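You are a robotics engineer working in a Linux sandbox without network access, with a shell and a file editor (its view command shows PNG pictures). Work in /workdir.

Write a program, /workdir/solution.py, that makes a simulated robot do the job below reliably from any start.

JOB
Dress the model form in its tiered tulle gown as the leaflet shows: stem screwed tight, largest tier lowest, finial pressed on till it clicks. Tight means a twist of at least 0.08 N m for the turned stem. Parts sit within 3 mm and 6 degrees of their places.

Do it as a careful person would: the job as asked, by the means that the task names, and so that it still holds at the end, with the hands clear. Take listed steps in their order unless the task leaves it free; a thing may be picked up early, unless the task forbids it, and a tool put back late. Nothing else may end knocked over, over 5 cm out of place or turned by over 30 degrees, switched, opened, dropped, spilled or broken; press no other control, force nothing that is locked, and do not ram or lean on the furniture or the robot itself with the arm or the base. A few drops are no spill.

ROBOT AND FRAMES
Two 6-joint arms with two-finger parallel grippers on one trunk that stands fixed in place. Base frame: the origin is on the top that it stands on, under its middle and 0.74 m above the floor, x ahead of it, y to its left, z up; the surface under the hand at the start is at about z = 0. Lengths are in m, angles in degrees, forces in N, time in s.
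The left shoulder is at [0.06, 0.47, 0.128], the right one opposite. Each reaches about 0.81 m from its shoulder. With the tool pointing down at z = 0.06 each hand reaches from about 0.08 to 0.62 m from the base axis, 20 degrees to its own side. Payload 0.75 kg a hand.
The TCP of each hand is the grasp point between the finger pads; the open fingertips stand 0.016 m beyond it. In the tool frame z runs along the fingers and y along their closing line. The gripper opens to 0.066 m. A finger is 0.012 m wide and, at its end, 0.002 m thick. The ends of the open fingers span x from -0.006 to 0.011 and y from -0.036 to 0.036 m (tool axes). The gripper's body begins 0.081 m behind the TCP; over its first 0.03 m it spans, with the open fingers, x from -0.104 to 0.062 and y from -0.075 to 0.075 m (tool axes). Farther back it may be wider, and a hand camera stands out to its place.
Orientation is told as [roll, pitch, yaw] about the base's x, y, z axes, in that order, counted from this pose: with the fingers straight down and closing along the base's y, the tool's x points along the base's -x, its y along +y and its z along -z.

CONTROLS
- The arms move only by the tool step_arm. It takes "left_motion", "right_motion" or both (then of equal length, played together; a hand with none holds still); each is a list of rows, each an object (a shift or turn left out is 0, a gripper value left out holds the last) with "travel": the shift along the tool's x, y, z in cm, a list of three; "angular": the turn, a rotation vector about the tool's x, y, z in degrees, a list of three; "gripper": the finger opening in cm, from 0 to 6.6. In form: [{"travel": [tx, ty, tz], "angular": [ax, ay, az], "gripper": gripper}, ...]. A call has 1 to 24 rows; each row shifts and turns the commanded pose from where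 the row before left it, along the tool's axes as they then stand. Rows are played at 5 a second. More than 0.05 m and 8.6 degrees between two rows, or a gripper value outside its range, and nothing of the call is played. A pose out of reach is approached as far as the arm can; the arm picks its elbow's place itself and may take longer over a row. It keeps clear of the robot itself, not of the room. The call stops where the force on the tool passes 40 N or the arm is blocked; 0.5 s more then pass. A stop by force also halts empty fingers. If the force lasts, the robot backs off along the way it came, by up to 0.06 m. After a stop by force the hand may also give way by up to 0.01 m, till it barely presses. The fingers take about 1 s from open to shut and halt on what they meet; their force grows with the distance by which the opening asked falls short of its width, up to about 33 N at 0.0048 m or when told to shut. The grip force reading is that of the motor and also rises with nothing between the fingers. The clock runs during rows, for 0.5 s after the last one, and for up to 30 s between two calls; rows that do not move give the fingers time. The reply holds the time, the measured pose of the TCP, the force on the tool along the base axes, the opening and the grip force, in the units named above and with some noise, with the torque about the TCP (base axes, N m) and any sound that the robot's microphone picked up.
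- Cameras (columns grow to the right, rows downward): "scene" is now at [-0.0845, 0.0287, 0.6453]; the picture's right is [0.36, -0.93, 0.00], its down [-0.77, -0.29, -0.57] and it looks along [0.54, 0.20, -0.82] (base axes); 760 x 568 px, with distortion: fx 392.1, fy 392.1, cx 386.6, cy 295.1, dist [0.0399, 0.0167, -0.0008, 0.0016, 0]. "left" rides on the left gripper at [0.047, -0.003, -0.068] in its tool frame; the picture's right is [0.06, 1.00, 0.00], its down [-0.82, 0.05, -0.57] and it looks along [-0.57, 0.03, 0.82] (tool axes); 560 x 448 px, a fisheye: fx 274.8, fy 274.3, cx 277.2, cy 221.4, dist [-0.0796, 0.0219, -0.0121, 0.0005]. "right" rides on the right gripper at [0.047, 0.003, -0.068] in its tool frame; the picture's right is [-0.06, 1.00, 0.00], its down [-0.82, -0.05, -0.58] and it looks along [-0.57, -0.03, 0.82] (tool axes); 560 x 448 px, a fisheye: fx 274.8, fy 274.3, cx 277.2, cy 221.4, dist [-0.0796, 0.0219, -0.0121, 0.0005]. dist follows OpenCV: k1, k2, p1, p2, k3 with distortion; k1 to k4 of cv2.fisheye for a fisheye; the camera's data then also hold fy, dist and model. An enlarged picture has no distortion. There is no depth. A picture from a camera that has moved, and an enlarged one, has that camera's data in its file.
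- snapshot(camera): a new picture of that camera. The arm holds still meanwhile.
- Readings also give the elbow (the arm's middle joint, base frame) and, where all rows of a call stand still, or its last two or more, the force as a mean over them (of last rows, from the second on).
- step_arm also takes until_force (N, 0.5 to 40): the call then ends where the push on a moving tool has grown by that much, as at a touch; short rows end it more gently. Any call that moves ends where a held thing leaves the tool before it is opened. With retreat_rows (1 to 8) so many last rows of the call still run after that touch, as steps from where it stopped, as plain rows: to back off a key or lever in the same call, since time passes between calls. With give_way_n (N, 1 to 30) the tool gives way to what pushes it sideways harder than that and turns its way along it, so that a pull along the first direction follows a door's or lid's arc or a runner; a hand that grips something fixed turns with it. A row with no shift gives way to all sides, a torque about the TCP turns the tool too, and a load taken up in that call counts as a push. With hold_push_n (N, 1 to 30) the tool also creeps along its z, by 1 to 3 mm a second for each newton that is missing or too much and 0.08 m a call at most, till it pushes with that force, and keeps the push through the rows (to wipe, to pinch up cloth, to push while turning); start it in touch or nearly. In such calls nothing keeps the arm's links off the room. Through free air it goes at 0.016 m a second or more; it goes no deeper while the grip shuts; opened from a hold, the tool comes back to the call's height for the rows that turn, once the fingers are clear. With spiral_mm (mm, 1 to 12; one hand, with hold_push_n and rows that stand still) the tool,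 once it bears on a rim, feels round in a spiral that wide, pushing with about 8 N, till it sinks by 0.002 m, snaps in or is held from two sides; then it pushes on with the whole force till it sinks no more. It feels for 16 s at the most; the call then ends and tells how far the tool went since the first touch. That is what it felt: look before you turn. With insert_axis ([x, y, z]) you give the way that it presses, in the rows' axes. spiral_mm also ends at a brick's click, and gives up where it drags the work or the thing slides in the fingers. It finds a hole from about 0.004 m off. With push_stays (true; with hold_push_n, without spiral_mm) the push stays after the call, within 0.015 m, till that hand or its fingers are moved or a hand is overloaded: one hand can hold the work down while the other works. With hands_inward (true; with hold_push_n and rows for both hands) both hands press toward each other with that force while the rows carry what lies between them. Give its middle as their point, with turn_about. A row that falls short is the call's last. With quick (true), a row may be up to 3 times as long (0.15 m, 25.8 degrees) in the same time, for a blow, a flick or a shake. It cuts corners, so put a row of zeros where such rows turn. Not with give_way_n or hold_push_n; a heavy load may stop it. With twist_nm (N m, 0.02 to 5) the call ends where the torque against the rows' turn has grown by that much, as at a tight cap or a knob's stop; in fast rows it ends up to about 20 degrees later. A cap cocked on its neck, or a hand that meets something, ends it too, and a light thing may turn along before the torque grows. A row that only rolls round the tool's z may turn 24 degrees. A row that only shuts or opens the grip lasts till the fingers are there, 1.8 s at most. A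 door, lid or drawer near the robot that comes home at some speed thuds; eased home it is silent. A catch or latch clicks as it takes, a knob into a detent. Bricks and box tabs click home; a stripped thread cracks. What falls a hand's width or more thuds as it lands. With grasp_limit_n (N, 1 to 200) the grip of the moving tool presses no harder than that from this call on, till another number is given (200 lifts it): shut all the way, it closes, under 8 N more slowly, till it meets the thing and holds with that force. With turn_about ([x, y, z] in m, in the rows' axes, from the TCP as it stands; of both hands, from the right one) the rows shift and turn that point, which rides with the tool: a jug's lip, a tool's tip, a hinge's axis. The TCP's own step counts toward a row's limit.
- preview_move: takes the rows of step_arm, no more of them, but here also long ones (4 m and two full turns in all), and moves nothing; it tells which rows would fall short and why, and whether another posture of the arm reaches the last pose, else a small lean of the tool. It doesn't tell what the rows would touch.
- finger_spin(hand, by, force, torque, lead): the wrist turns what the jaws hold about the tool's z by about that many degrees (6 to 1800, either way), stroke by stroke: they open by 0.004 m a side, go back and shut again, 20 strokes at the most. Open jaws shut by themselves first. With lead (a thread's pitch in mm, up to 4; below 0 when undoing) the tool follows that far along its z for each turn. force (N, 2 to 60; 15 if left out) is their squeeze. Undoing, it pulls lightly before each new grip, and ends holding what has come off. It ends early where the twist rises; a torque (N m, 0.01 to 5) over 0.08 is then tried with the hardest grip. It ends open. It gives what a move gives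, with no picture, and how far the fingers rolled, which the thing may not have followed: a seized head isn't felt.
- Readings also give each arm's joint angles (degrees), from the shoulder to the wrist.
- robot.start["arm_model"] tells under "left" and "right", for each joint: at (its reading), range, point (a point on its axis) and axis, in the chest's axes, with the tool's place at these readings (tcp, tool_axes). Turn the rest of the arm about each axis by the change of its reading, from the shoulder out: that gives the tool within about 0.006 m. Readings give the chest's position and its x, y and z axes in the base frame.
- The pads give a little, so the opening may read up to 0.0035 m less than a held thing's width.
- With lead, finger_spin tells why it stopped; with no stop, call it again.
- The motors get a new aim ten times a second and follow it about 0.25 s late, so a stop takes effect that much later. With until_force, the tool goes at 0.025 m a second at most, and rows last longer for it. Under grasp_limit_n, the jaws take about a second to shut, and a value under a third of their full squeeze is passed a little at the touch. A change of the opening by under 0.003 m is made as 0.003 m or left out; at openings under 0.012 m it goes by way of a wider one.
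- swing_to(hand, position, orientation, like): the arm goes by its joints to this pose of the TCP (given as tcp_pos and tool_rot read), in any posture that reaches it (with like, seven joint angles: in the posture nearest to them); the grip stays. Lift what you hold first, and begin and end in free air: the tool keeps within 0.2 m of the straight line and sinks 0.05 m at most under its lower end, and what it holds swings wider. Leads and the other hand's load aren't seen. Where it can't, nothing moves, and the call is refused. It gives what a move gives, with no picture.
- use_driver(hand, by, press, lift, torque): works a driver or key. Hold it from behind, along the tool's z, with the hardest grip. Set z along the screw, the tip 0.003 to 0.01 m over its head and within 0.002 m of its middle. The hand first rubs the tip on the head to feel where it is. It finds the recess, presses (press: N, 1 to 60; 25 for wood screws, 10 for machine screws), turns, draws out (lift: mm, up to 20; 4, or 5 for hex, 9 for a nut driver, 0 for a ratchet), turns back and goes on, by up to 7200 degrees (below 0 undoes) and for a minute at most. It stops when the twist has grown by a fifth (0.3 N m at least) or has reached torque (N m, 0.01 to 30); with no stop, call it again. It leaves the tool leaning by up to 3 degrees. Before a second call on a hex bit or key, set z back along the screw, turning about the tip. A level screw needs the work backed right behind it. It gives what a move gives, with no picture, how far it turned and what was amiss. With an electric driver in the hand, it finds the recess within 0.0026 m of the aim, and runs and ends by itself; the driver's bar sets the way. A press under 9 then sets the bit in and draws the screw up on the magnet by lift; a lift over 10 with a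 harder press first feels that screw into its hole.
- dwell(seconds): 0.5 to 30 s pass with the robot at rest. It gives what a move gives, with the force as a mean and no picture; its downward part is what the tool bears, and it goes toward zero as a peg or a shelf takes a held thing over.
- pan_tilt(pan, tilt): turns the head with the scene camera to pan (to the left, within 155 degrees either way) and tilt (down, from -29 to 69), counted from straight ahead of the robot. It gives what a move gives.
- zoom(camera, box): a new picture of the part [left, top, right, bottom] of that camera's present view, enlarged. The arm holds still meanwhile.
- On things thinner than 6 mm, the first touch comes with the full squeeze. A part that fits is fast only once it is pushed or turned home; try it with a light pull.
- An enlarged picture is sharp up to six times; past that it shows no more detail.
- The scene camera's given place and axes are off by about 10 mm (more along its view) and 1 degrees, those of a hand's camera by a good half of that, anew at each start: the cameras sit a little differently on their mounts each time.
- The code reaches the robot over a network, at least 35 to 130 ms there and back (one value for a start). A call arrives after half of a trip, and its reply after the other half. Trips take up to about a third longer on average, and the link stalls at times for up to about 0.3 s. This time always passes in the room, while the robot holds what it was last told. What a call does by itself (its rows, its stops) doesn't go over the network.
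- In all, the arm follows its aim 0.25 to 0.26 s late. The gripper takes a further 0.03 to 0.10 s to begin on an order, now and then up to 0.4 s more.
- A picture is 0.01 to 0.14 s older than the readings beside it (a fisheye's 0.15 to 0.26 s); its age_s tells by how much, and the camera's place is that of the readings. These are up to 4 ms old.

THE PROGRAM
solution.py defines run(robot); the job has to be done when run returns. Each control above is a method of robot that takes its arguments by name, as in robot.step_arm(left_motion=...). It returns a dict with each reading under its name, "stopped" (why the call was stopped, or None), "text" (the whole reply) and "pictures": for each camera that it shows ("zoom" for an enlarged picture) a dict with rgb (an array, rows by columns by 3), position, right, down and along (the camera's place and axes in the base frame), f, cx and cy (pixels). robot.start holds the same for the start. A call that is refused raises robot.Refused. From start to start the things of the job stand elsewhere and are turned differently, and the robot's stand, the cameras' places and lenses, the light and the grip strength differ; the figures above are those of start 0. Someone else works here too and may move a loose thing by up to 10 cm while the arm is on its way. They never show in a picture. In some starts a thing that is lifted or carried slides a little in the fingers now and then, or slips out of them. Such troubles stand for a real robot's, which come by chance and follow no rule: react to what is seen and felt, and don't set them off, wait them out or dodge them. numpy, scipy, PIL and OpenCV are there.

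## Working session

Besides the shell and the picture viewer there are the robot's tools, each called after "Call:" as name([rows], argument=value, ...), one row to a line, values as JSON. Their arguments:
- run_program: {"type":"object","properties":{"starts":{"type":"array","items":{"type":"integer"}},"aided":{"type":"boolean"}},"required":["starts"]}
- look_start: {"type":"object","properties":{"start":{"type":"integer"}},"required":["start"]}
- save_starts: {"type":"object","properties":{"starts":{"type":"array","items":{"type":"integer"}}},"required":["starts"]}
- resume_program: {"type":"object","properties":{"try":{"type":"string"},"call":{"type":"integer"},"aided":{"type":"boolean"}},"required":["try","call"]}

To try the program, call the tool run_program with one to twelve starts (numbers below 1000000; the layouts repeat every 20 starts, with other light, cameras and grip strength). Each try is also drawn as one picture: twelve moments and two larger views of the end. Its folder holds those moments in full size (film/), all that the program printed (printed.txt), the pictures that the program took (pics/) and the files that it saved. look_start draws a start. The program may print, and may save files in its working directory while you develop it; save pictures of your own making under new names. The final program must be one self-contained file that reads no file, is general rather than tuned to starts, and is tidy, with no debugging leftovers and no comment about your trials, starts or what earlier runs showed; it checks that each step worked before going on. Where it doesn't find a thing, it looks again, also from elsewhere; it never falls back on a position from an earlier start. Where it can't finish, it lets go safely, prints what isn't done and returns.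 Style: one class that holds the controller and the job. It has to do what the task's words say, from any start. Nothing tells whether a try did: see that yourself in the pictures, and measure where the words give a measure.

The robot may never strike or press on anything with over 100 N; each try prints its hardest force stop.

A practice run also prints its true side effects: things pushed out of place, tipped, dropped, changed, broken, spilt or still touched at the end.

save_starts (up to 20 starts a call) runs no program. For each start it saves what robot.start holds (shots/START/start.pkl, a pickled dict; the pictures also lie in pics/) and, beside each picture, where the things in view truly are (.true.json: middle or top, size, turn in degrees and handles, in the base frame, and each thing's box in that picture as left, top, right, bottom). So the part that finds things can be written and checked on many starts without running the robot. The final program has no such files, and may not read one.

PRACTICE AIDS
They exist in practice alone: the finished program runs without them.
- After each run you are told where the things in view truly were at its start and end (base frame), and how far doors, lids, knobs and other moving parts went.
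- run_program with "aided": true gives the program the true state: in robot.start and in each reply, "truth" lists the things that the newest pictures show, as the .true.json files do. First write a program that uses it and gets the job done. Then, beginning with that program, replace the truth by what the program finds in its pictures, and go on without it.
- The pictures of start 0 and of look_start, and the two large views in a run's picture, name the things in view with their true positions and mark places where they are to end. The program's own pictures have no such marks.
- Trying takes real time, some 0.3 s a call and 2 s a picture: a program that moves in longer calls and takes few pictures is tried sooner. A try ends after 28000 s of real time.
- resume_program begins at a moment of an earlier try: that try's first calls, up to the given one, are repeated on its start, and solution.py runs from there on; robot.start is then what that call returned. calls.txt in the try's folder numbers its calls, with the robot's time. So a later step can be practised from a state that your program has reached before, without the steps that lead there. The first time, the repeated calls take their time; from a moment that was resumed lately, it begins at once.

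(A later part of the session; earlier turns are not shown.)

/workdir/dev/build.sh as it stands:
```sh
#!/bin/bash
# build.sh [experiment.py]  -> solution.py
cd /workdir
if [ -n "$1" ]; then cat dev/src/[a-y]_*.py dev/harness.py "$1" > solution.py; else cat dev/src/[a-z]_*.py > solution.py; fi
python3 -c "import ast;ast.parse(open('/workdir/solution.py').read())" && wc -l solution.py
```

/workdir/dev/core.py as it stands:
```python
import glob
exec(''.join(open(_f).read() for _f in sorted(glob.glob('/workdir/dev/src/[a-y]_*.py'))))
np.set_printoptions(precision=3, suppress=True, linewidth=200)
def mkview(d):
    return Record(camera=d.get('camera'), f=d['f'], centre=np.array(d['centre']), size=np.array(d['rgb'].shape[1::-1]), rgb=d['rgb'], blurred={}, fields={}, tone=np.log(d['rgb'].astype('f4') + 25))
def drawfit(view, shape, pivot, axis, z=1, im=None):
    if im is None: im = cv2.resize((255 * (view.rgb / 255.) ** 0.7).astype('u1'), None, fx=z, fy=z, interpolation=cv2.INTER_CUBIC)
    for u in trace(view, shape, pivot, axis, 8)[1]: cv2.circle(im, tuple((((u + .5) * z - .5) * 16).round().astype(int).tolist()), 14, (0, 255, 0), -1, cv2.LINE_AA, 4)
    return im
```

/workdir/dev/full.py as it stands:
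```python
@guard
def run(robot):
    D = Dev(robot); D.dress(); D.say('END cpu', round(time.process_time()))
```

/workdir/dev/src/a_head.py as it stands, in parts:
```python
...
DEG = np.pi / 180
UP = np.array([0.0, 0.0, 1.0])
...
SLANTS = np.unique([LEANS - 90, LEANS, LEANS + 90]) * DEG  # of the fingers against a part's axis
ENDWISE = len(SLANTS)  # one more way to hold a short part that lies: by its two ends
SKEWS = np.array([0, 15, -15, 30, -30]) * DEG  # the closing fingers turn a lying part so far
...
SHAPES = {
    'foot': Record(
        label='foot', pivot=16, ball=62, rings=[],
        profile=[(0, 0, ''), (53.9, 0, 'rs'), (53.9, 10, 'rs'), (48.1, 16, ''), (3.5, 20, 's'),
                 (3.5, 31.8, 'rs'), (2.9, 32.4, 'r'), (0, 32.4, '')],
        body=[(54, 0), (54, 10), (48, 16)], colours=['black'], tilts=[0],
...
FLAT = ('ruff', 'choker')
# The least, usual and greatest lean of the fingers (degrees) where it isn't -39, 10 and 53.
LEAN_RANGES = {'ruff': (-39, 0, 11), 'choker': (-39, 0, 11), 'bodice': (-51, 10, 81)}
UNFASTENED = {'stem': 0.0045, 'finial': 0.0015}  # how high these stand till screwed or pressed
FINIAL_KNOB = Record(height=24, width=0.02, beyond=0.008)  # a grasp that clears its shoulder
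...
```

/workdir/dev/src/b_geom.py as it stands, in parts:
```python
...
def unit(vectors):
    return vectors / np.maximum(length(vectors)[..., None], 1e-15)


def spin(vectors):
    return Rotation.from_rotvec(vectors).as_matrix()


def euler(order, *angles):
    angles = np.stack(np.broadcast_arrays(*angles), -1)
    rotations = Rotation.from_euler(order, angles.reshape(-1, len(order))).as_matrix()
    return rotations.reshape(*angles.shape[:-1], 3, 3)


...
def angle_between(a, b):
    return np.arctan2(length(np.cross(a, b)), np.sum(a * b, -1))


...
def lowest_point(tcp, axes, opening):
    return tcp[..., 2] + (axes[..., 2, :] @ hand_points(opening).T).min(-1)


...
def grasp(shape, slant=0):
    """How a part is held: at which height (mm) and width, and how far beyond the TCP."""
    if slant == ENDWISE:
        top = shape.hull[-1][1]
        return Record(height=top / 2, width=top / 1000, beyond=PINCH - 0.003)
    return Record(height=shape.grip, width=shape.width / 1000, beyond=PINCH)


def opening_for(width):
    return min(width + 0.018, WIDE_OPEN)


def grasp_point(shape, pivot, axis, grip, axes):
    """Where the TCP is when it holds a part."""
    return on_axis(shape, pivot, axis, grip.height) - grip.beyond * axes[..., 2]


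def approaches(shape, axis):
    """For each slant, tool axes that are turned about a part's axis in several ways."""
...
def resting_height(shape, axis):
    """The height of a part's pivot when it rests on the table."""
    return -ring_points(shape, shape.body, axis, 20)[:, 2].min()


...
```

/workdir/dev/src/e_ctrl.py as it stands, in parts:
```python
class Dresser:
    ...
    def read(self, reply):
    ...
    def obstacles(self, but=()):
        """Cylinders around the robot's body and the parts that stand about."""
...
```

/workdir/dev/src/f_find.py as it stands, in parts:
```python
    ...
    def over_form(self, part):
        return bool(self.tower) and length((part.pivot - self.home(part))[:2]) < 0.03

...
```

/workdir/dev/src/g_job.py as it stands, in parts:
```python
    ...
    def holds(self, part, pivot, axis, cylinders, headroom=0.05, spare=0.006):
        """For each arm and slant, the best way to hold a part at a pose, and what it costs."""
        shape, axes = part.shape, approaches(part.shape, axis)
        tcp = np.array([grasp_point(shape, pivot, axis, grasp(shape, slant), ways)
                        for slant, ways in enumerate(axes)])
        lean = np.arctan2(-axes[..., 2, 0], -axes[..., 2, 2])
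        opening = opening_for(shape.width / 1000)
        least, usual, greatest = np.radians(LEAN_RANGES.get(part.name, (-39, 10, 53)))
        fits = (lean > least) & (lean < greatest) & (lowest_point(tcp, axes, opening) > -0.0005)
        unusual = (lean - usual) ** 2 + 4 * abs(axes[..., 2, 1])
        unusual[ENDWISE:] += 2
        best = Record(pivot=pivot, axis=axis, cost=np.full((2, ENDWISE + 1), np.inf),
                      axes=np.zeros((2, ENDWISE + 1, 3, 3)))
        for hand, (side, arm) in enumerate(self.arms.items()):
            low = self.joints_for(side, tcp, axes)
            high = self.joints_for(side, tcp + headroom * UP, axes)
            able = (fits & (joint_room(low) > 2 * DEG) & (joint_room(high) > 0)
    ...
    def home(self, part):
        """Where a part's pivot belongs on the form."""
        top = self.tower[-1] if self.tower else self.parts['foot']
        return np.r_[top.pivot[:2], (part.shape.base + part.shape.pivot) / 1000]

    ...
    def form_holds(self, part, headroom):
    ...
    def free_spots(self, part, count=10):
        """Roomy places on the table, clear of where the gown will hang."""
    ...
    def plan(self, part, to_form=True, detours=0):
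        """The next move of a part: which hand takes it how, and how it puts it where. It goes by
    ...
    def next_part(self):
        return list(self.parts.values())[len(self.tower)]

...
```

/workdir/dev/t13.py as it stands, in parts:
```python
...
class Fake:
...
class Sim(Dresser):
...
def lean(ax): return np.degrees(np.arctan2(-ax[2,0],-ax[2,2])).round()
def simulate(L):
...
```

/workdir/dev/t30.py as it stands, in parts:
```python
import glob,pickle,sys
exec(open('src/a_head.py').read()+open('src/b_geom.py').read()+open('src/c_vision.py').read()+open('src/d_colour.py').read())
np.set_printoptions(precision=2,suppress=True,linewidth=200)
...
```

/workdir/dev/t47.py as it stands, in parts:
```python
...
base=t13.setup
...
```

```bash
cd /workdir/dev; cat > t52.py <<'EOF'
import sys,pickle
from core import *
from t13 import Sim,Fake,lean
def load(path):
    d=pickle.load(open(path,'rb')); d.pop('n'); d.pop('truth')
    D=Sim(Fake(pickle.load(open('/workdir/shots/0/start.pkl','rb')))); D.__dict__.update(d); D.worst=9
    for p in D.parts.values(): p.shape=SHAPES[p.name]
    return D
if __name__=='__main__':
  np.set_printoptions(precision=1,suppress=True,linewidth=220)
  for path in sys.argv[1:]:
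    D=load(path); part=D.next_part(); print(path,part.name,part.pivot*1000,part.axis*100,D.home(part)*1000)
    shape=part.shape
    goal=D.form_holds(part,(shape.mouth+shape.slide)/1000+0.025)
    print('goal',goal.cost)
    around=D.obstacles([part])
    for skew in SKEWS:
        here=D.holds(part,part.pivot,spin(skew*UP)@part.axis,around,spare=0.003)
        print('skew',skew/DEG,[(h,int(round(SLANTS[s]/DEG)) if s<ENDWISE else 'E',round(here.cost[h,s],1),lean(here.axes[h,s])) for h,s in zip(*np.nonzero(here.cost<np.inf))])
    try: m=D.plan(part); print(m.side,m.slant,m.final,m.pivot,lean(m.take),lean(m.put))
    except Setback as e: print(e)
    print(np.array(D.free_spots(part))*1000)
EOF
python3 t52.py ../runs/047_start171/states/772.pkl ../runs/047_start172/states/652.pkl
```

```text
../runs/047_start171/states/772.pkl finial [168.9  71.6   9.9] [-97.6 -21.8  -2.3] [325.  116.7 273. ]
goal [[inf inf inf inf inf inf inf inf inf 1.4 1.3 1.2 0.9 0.3 0.  0.  0.1 0.3 0.6 inf inf inf inf inf inf inf inf inf inf]
 [inf inf inf inf inf inf inf inf inf inf inf inf inf inf inf inf inf inf 0.5 inf inf inf inf inf inf inf inf inf inf]]
skew 0.0 [(np.int64(0), -90, np.float64(4.3), np.float64(1.0)), (np.int64(0), -80, np.float64(1.3), np.float64(11.0)), (np.int64(0), -70, np.float64(1.4), np.float64(21.0)), (np.int64(0), 80, np.float64(4.0), np.float64(-11.0)), (np.int64(0), 90, np.float64(0.6), np.float64(-1.0)), (np.int64(0), 100, np.float64(1.5), np.float64(9.0)), (np.int64(0), 'E', np.float64(2.3), np.float64(10.0)), (np.int64(1), -90, np.float64(4.1), np.float64(1.0)), (np.int64(1), -80, np.float64(1.0), np.float64(11.0)), (np.int64(1), -70, np.float64(1.4), np.float64(21.0)), (np.int64(1), 80, np.float64(4.3), np.float64(-11.0)), (np.int64(1), 90, np.float64(0.9), np.float64(-1.0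)), (np.int64(1), 100, np.float64(2.1), np.float64(9.0)), (np.int64(1), 'E', np.float64(2.4), np.float64(22.0))]
skew 14.999999999999998 [(np.int64(0), -80, np.float64(1.6), np.float64(11.0)), (np.int64(0), -70, np.float64(1.6), np.float64(21.0)), (np.int64(0), 80, np.float64(2.7), np.float64(-11.0)), (np.int64(0), 90, np.float64(0.4), np.float64(-1.0)), (np.int64(0), 100, np.float64(1.6), np.float64(9.0)), (np.int64(0), 'E', np.float64(2.3), np.float64(10.0)), (np.int64(1), -80, np.float64(1.0), np.float64(11.0)), (np.int64(1), -70, np.float64(0.8), np.float64(21.0)), (np.int64(1), -60, np.float64(3.6), np.float64(31.0)), (np.int64(1), 80, np.float64(3.3), np.float64(-11.0)), (np.int64(1), 90, np.float64(1.1), np.float64(-1.0)), (np.int64(1), 100, np.float64(2.9), np.float64(9.0)), (np.int64(1), 'E', np.float64(2.7), np.float64(10.0))]
skew -14.999999999999998 [(np.int64(0), -80, np.float64(1.8), np.float64(11.0)), (np.int64(0), -70, np.float64(2.4), np.float64(21.0)), (np.int64(0), 90, np.float64(2.1), np.float64(-1.0)), (np.int64(0), 100, np.float64(2.5), np.float64(9.0)), (np.int64(0), 'E', np.float64(2.6), np.float64(-27.0)), (np.int64(1), -80, np.float64(1.8), np.float64(11.0)), (np.int64(1), -70, np.float64(2.3), np.float64(21.0)), (np.int64(1), 90, np.float64(2.0), np.float64(-1.0)), (np.int64(1), 100, np.float64(2.3), np.float64(9.0)), (np.int64(1), 'E', np.float64(2.3), np.float64(22.0))]
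skew 29.999999999999996 [(np.int64(0), -90, np.float64(5.2), np.float64(1.0)), (np.int64(0), -80, np.float64(3.0), np.float64(11.0)), (np.int64(0), -70, np.float64(1.8), np.float64(21.0)), (np.int64(0), 80, np.float64(3.9), np.float64(-11.0)), (np.int64(0), 90, np.float64(0.9), np.float64(-1.0)), (np.int64(0), 100, np.float64(2.6), np.float64(9.0)), (np.int64(0), 'E', np.float64(2.8), np.float64(22.0)), (np.int64(1), -80, np.float64(2.1), np.float64(11.0)), (np.int64(1), -70, np.float64(0.9), np.float64(21.0)), (np.int64(1), 80, np.float64(5.3), np.float64(-11.0)), (np.int64(1), 90, np.float64(1.9), np.float64(-1.0)), (np.int64(1), 'E', np.float64(4.3), np.float64(-10.0))]
skew -29.999999999999996 [(np.int64(0), -90, np.float64(2.9), np.float64(1.0)), (np.int64(0), -80, np.float64(3.0), np.float64(11.0)), (np.int64(0), -70, np.float64(2.4), np.float64(21.0)), (np.int64(0), -60, np.float64(3.7), np.float64(31.0)), (np.int64(0), 80, np.float64(2.8), np.float64(-11.0)), (np.int64(0), 90, np.float64(3.3), np.float64(-1.0)), (np.int64(0), 100, np.float64(4.0), np.float64(9.0)), (np.int64(0), 'E', np.float64(3.5), np.float64(-10.0)), (np.int64(1), -90, np.float64(3.2), np.float64(1.0)), (np.int64(1), -80, np.float64(3.4), np.float64(11.0)), (np.int64(1), 90, np.float64(2.9), np.float64(-1.0)), (np.int64(1), 100, np.float64(3.6), np.float64(9.0)), (np.int64(1), 'E', np.float64(3.3), np.float64(22.0))]
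no hand can get at the finial
[[155.  75.   0.]
 [170.  15.   0.]
 [155. 150.   0.]
 [215. -30.   0.]
 [170. 210.   0.]
 [290. -60.   0.]
 [215. 255.   0.]
 [350. -60.   0.]
 [275. 285.   0.]
 [335. 300.   0.]]
../runs/047_start172/states/652.pkl finial [320.7 164.5   9.9] [-10.9 -99.4  -1.9] [316.   20.9 273. ]
goal [[inf inf inf inf inf inf inf inf inf 1.6 1.5 1.9 inf inf inf 0.1 0.1 0.3 0.5 inf inf inf inf inf inf inf inf inf inf]
 [inf inf inf inf inf inf inf inf inf 1.7 1.8 inf inf inf inf inf 0.1 0.3 0.6 inf inf inf inf inf inf inf inf inf inf]]
skew 0.0 [(np.int64(0), -128, np.float64(1.5), np.float64(-37.0)), (np.int64(0), -120, np.float64(1.2), np.float64(-29.0)), (np.int64(0), -110, np.float64(1.0), np.float64(-19.0)), (np.int64(0), -100, np.float64(1.0), np.float64(-9.0)), (np.int64(0), -90, np.float64(1.5), np.float64(1.0)), (np.int64(0), -80, np.float64(3.3), np.float64(11.0)), (np.int64(0), 100, np.float64(2.1), np.float64(9.0)), (np.int64(0), 110, np.float64(0.6), np.float64(19.0)), (np.int64(0), 120, np.float64(1.0), np.float64(29.0)), (np.int64(0), 130, np.float64(1.7), np.float64(39.0)), (np.int64(0), 142, np.float64(2.9), np.float64(51.0)), (np.int64(0), 'E', np.float64(3.9), np.float64(22.0))]
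skew 14.999999999999998 [(np.int64(0), -128, np.float64(1.7), np.float64(-37.0)), (np.int64(0), -120, np.float64(1.4), np.float64(-29.0)), (np.int64(0), -110, np.float64(1.3), np.float64(-19.0)), (np.int64(0), -100, np.float64(1.3), np.float64(-9.0)), (np.int64(0), -90, np.float64(1.8), np.float64(1.0)), (np.int64(0), -80, np.float64(3.6), np.float64(11.0)), (np.int64(0), 100, np.float64(2.0), np.float64(9.0)), (np.int64(0), 110, np.float64(0.5), np.float64(19.0)), (np.int64(0), 120, np.float64(0.8), np.float64(29.0)), (np.int64(0), 130, np.float64(1.8), np.float64(39.0)), (np.int64(0), 142, np.float64(3.4), np.float64(51.0)), (np.int64(0), 'E', np.float64(3.6), np.float64(-35.0))]
skew -14.999999999999998 [(np.int64(0), -128, np.float64(1.4), np.float64(-37.0)), (np.int64(0), -120, np.float64(1.0), np.float64(-29.0)), (np.int64(0), -110, np.float64(0.9), np.float64(-19.0)), (np.int64(0), -100, np.float64(0.8), np.float64(-9.0)), (np.int64(0), -90, np.float64(1.8), np.float64(1.0)), (np.int64(0), 100, np.float64(3.2), np.float64(9.0)), (np.int64(0), 110, np.float64(0.9), np.float64(19.0)), (np.int64(0), 120, np.float64(1.1), np.float64(29.0)), (np.int64(0), 130, np.float64(1.7), np.float64(39.0)), (np.int64(0), 142, np.float64(2.6), np.float64(51.0)), (np.int64(0), 'E', np.float64(3.5), np.float64(22.0))]
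skew 29.999999999999996 [(np.int64(0), -128, np.float64(3.4), np.float64(-37.0)), (np.int64(0), -120, np.float64(2.3), np.float64(-29.0)), (np.int64(0), -110, np.float64(1.6), np.float64(-19.0)), (np.int64(0), -100, np.float64(1.8), np.float64(-9.0)), (np.int64(0), -90, np.float64(2.9), np.float64(1.0)), (np.int64(0), 100, np.float64(3.3), np.float64(9.0)), (np.int64(0), 110, np.float64(0.6), np.float64(19.0)), (np.int64(0), 120, np.float64(1.4), np.float64(29.0)), (np.int64(0), 130, np.float64(3.7), np.float64(39.0)), (np.int64(0), 142, np.float64(4.6), np.float64(51.0)), (np.int64(0), 'E', np.float64(3.1), np.float64(-35.0))]
skew -29.999999999999996 [(np.int64(0), -128, np.float64(1.2), np.float64(-37.0)), (np.int64(0), -120, np.float64(0.9), np.float64(-29.0)), (np.int64(0), -110, np.float64(0.7), np.float64(-19.0)), (np.int64(0), -100, np.float64(1.3), np.float64(-9.0)), (np.int64(0), -90, np.float64(2.8), np.float64(1.0)), (np.int64(0), 100, np.float64(3.7), np.float64(9.0)), (np.int64(0), 110, np.float64(2.4), np.float64(19.0)), (np.int64(0), 120, np.float64(1.2), np.float64(29.0)), (np.int64(0), 130, np.float64(1.7), np.float64(39.0)), (np.int64(0), 142, np.float64(2.5), np.float64(51.0)), (np.int64(0), 'E', np.float64(4.9), np.float64(-27.0))]
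no hand can get at the finial
[[320. 195.   0.]
 [260. 195.   0.]
 [380. 210.   0.]
 [335. 255.   0.]
 [275. 255.   0.]
 [425. 165.   0.]
 [200. 165.   0.]
 [395. 270.   0.]
 [215. 240.   0.]
 [440. 225.   0.]]
```

```bash
cd /workdir/dev; cat > t53.py <<'EOF'
from core import *
for name in ('finial','stem','sash'):
    shape=SHAPES[name]
    for tilt in (86,88,90,92,94):
        axis=euler('ZY',0,tilt*DEG)[:,2]; axes=approaches(shape,axis); out=[]
        for dz in (0,):
            pivot=np.array([.3,.2,resting_height(shape,euler('ZY',0,90*DEG)[:,2])+dz])
            for s in (-38,52):
                k=np.argmin(abs(SLANTS-s*DEG)); A=axes[k]; tcp=grasp_point(shape,pivot,axis,grasp(shape,k),A)
                lean=np.degrees(np.arctan2(-A[...,2,0],-A[...,2,2])); low=lowest_point(tcp,A,opening_for(shape.width/1000))
                j=np.argmin(abs(lean)+100*abs(A[:,2,1])); out.append((s,round(lean[j],1),round(1000*low[j],1)))
        print(name,tilt,[tuple(map(float,o)) for o in out])
    A=approaches(shape,UP)
    for s in (-38,52):
        k=np.argmin(abs(SLANTS-s*DEG)); tcp=grasp_point(shape,np.array([.3,.2,shape.pivot/1000]),UP,grasp(shape,k),A[k]); print('  standing',s,round(1000*lowest_point(tcp,A[k],opening_for(shape.width/1000))[0],1))
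EOF
python3 t53.py
```

```text
finial 86 [(-38.0, 48.0, 0.8), (52.0, -34.0, 6.0)]
finial 88 [(-38.0, 50.0, 0.7), (52.0, -36.0, 6.1)]
finial 90 [(-38.0, 52.0, 0.7), (52.0, -38.0, 6.1)]
finial 92 [(-38.0, 54.0, 0.7), (52.0, -40.0, 6.2)]
finial 94 [(-38.0, 56.0, 0.7), (52.0, -42.0, 6.3)]
  standing -38 3.6
  standing 52 -1.8
stem 86 [(-38.0, 48.0, 4.8), (52.0, -34.0, 10.0)]
stem 88 [(-38.0, 50.0, 4.5), (52.0, -36.0, 9.9)]
stem 90 [(-38.0, 52.0, 4.3), (52.0, -38.0, 9.7)]
stem 92 [(-38.0, 54.0, 4.1), (52.0, -40.0, 9.6)]
stem 94 [(-38.0, 56.0, 3.9), (52.0, -42.0, 9.5)]
  standing -38 22.1
  standing 52 16.7
sash 86 [(-38.0, 48.0, 7.7), (52.0, -34.0, 13.0)]
sash 88 [(-38.0, 50.0, 7.7), (52.0, -36.0, 13.0)]
sash 90 [(-38.0, 52.0, 7.7), (52.0, -38.0, 13.1)]
sash 92 [(-38.0, 54.0, 7.7), (52.0, -40.0, 13.2)]
sash 94 [(-38.0, 56.0, 7.7), (52.0, -42.0, 13.3)]
  standing -38 4.1
  standing 52 -1.3
```

```bash
cd /workdir/dev; cat /tmp/ed.py; python3 - <<'EOF'
exec(open('/tmp/ed.py').read())
import os; os.chdir('/workdir/dev')
s=open('src/a_head.py').read()
old='''# The least, usual and greatest lean of the fingers (degrees) where it isn't -39, 10 and 53.
LEAN_RANGES = {'ruff': (-39, 0, 11), 'choker': (-39, 0, 11), 'bodice': (-51, 10, 81)}
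'''
new='''# The least, usual and greatest lean of the fingers (degrees), with play for a misjudged tilt.
LEAN_RANGES = {**dict.fromkeys(SHAPES, (-43, 10, 57)), **dict.fromkeys(FLAT, (-43, 0, 15)),
               'bodice': (-54, 10, 84)}
'''
assert old in s; open('src/a_head.py','w').write(s.replace(old,new))
s=open('src/g_job.py').read()
old='''np.radians(LEAN_RANGES.get(part.name, (-39, 10, 53)))
        fits = (lean > least) & (lean < greatest) & (lowest_point(tcp, axes, opening) > -0.0005)'''
new='''np.radians(LEAN_RANGES[part.name])
        fits = (lean > least) & (lean < greatest) & (lowest_point(tcp, axes, opening) > -0.001)'''
assert old in s; open('src/g_job.py','w').write(s.replace(old,new))
EOF
python3 t52.py ../runs/047_start171/states/772.pkl ../runs/047_start172/states/652.pkl $(ls -v ../runs/047_start152/states/*.pkl | tail -1) | grep -v '^skew' | grep -v '^ \['
```

```text
import re
def sub(f, a, b, n=1):
    p='/workdir/dev/src/'+f; s=open(p).read()
    assert s.count(a)>=1, (f, a)
    assert s.count(a)==n, (f, a, s.count(a))
    open(p,'w').write(s.replace(a,b))
../runs/047_start171/states/772.pkl finial [168.9  71.6   9.9] [-97.6 -21.8  -2.3] [325.  116.7 273. ]
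goal [[inf inf inf inf inf inf inf inf inf 1.4 1.3 1.2 0.9 0.3 0.  0.  0.1 0.3 0.6 inf inf inf inf inf inf inf inf inf inf]
left 22 False [0.2 0.1 0. ] -1.0 -1.0
[[155.  75.   0.]
../runs/047_start172/states/652.pkl finial [320.7 164.5   9.9] [-10.9 -99.4  -1.9] [316.   20.9 273. ]
goal [[inf inf inf inf inf inf inf inf inf 1.6 1.5 1.9 inf inf inf 0.1 0.1 0.3 0.5 inf inf inf inf inf inf inf inf inf inf]
left 24 False [0.3 0.3 0. ] 19.0 19.0
[[320. 195.   0.]
../runs/047_start152/states/843.pkl finial [321.3 164.1   9.9] [-11.6 -99.3  -2.3] [316.8  20.2 273. ]
goal [[inf inf inf inf inf inf inf inf inf 1.6 1.5 1.9 inf inf inf 0.1 0.1 0.3 0.5 inf inf inf inf inf inf inf inf inf inf]
left 24 False [0.3 0.3 0. ] 19.0 19.0
[[320. 195.   0.]
```

```bash
cd /workdir/dev; cat t47.py; cat > t54.py <<'EOF'
# noisy offline planner check: python3 t54.py 'range(a,b)'  (layout = seed % 20)
import sys,glob,pickle
import t13
from t13 import *
ERR=[]
for d in sorted(glob.glob('/workdir/runs/04[4-7]_*')):
    fs=sorted(glob.glob(d+'/states/*.pkl'),key=lambda f:int(f.split('/')[-1][:-4]))
    if len(fs)>3: ERR.append(fs[3])
rng=None
def jitter(part,tilt,head,pos,z):
    if abs(part.axis[2])<.95:
        level=unit(np.cross(UP,part.axis))
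        part.axis=spin(rng.normal()*head*DEG*UP)@spin(rng.normal()*tilt*DEG*level)@part.axis
        part.pivot=part.pivot+[0,0,rng.normal()*z]
    part.pivot=part.pivot+np.r_[rng.normal(size=2)*pos,0]
class Noisy(Sim):
    def note(s,part,fit):
        if part.pivot[2]<.105 and not s.over_form(part):
            if part.axis[2]>.95: part.axis=UP
            else:
                t=np.degrees(angle_between(part.axis,UP)); t=min(part.shape.tilts,key=lambda x:abs(x-t))
                part.axis=euler('ZY',np.arctan2(part.axis[1],part.axis[0]),t*DEG)[:,2]
            part.pivot=np.r_[part.pivot[:2],resting_height(part.shape,part.axis)]
            jitter(part,1,2,.0005,.0005)
def setup2(seed):
    global rng
    rng=np.random.default_rng(seed); D=base(seed%20 if not SYN else seed); D.__class__=Noisy
    D.errors=pickle.load(open(ERR[rng.integers(len(ERR))],'rb'))['errors']
    for p in D.parts.values(): jitter(p,1.7,3,.0015,0)
    return D
SYN=len(sys.argv)>2
if SYN:
    import t47; base=t47.setup
else: base=t13.setup
t13.setup=setup2
if __name__=='__main__':
    for L in eval(sys.argv[1]): simulate(L)
EOF
(OMP_NUM_THREADS=1 timeout 570 python3 t54.py 'range(0,40)' > /tmp/n1.txt 2>&1 &  OMP_NUM_THREADS=1 timeout 570 python3 t54.py 'range(40,80)' > /tmp/n2.txt 2>&1; wait); cat /tmp/n1.txt /tmp/n2.txt | wc -l; cat /tmp/n1.txt /tmp/n2.txt | grep -E '!!!|\([a-z]{2}|Error|STUCK' | cut -c1-500
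```

```text
from t13 import *
import t13
base=t13.setup
Ls=[base(L) for L in range(20)]
R={n:(s.hull[0][0] if n not in('stem','finial') else s.hull[-1][1]/2)/1000 for n,s in SHAPES.items()}
def mid(p): return on_axis(p.shape,p.pivot,p.axis,vis.HEIGHT[p.name]/2)[:2]
SMALL=[mid(D.parts[n]) for D in Ls for n in('stem','sash','bodice','ruff','choker','finial')]
def synth(seed):
    rng=np.random.default_rng(seed); D=base(0)
    while True:
        P={}
        for n in sorted(SHAPES,key=lambda n:-R[n]-(n=='foot')):
            for _ in range(200):
                c=(mid(Ls[rng.integers(20)].parts[n]) if R[n]>.04 or rng.random()<.6 else SMALL[rng.integers(120)])+rng.normal(0,.02,2)
                if length(c-[.06,.47])>.11+R[n] and length(c)>.105+R[n] and all(length(c-q)>R[n]+R[o]+.017 for o,q in P.items()): P[n]=c; break
        if len(P)==12: break
    for n,p in D.parts.items():
        t=90 if n in('stem','finial') else rng.choice([79,108]) if n=='bodice' and rng.random()<.1 else 0
        a=euler('ZY',rng.uniform(0,6.28),t*DEG)[:,2] if t else UP
        p.axis=a; p.pivot=np.r_[P[n]+(a*(p.shape.pivot-vis.HEIGHT[n]/2)/1000)[:2],resting_height(p.shape,a)]
    D.ground=D.covered(); D.area=ConvexHull(D.ground); return D
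t13.setup=synth
if __name__=='__main__':
    for L in eval(sys.argv[1]): simulate(L)
80
```

```bash
cd /workdir/dev; sed -i 's/base=t47.setup/base=t47.synth/' t54.py; cat /tmp/n1.txt /tmp/n2.txt | awk '{n=gsub(/\.[LR]/,"&"); print $1, $1%20, n, $3}' | sort -k2,2n | awk '{a[$2]=a[$2]" "$3"("$4")"} END{for(k=0;k<20;k++) print k, a[k]}'; sed -n '12,13p' /tmp/n1.txt; cp -r src src_bak7; ./build.sh dev/full.py
```

```text
0  14(room-1) 14(room-2) 14(room-2) 14(room-1)
1  13(room-2) 13(room-1) 13(room-2) 14(room-2)
2  15(room-2) 15(room-1) 15(room-2) 15(room0)
3  14(room-1) 14(room-2) 14(room1) 14(room-1)
4  12(room-0) 12(room-2) 12(room-1) 12(room0)
5  14(room-1) 14(room0) 14(room-2) 14(room-2)
6  14(room-1) 14(room-0) 14(room-1) 14(room-1)
7  14(room-2) 14(room-2) 14(room-2) 14(room-2)
8  14(room-2) 14(room-1) 14(room-2) 14(room-2)
9  13(room-2) 13(room-1) 13(room-2) 13(room-1)
10  14(room-2) 14(room-1) 14(room-2) 14(room-2)
11  13(room-1) 14(room-2) 13(room-1) 13(room-0)
12  13(room-1) 13(room-2) 13(room-2) 13(room-1)
13  12(room-3) 12(room-1) 12(room-2) 12(room-2)
14  13(room-1) 13(room-2) 13(room-1) 13(room-1)
15  14(room-1) 14(room-2) 14(room-2) 14(room-2)
16  15(room-2) 14(room-2) 14(room-1) 14(room-1)
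17  13(room-1) 13(room-1) 13(room-1) 13(room-1)
18  14(room-0) 14(room0) 14(room-1) 14(room-1)
19  14(room-1) 13(room-1) 13(room-1) 13(room-1)
11 6s room-1 pv315 ste.L-37>52.L-0(l280) CLEAR:small cag.L10 lar.L10 lar.L10 med.L20 sma.L10 sas.L20 bod.L10 ruf.L-10 cho.L-0 fin.L-2.L-38>52
12 5s room-1 pv120 ste.L55>-38.L-0(l280) cag.L10 lar.L10 lar.L10 med.R20 sma.L10 sas.L-20 bod.L9.L-40>70 ruf.L-30 cho.L-30 fin.L-39>52
1872 solution.py
```

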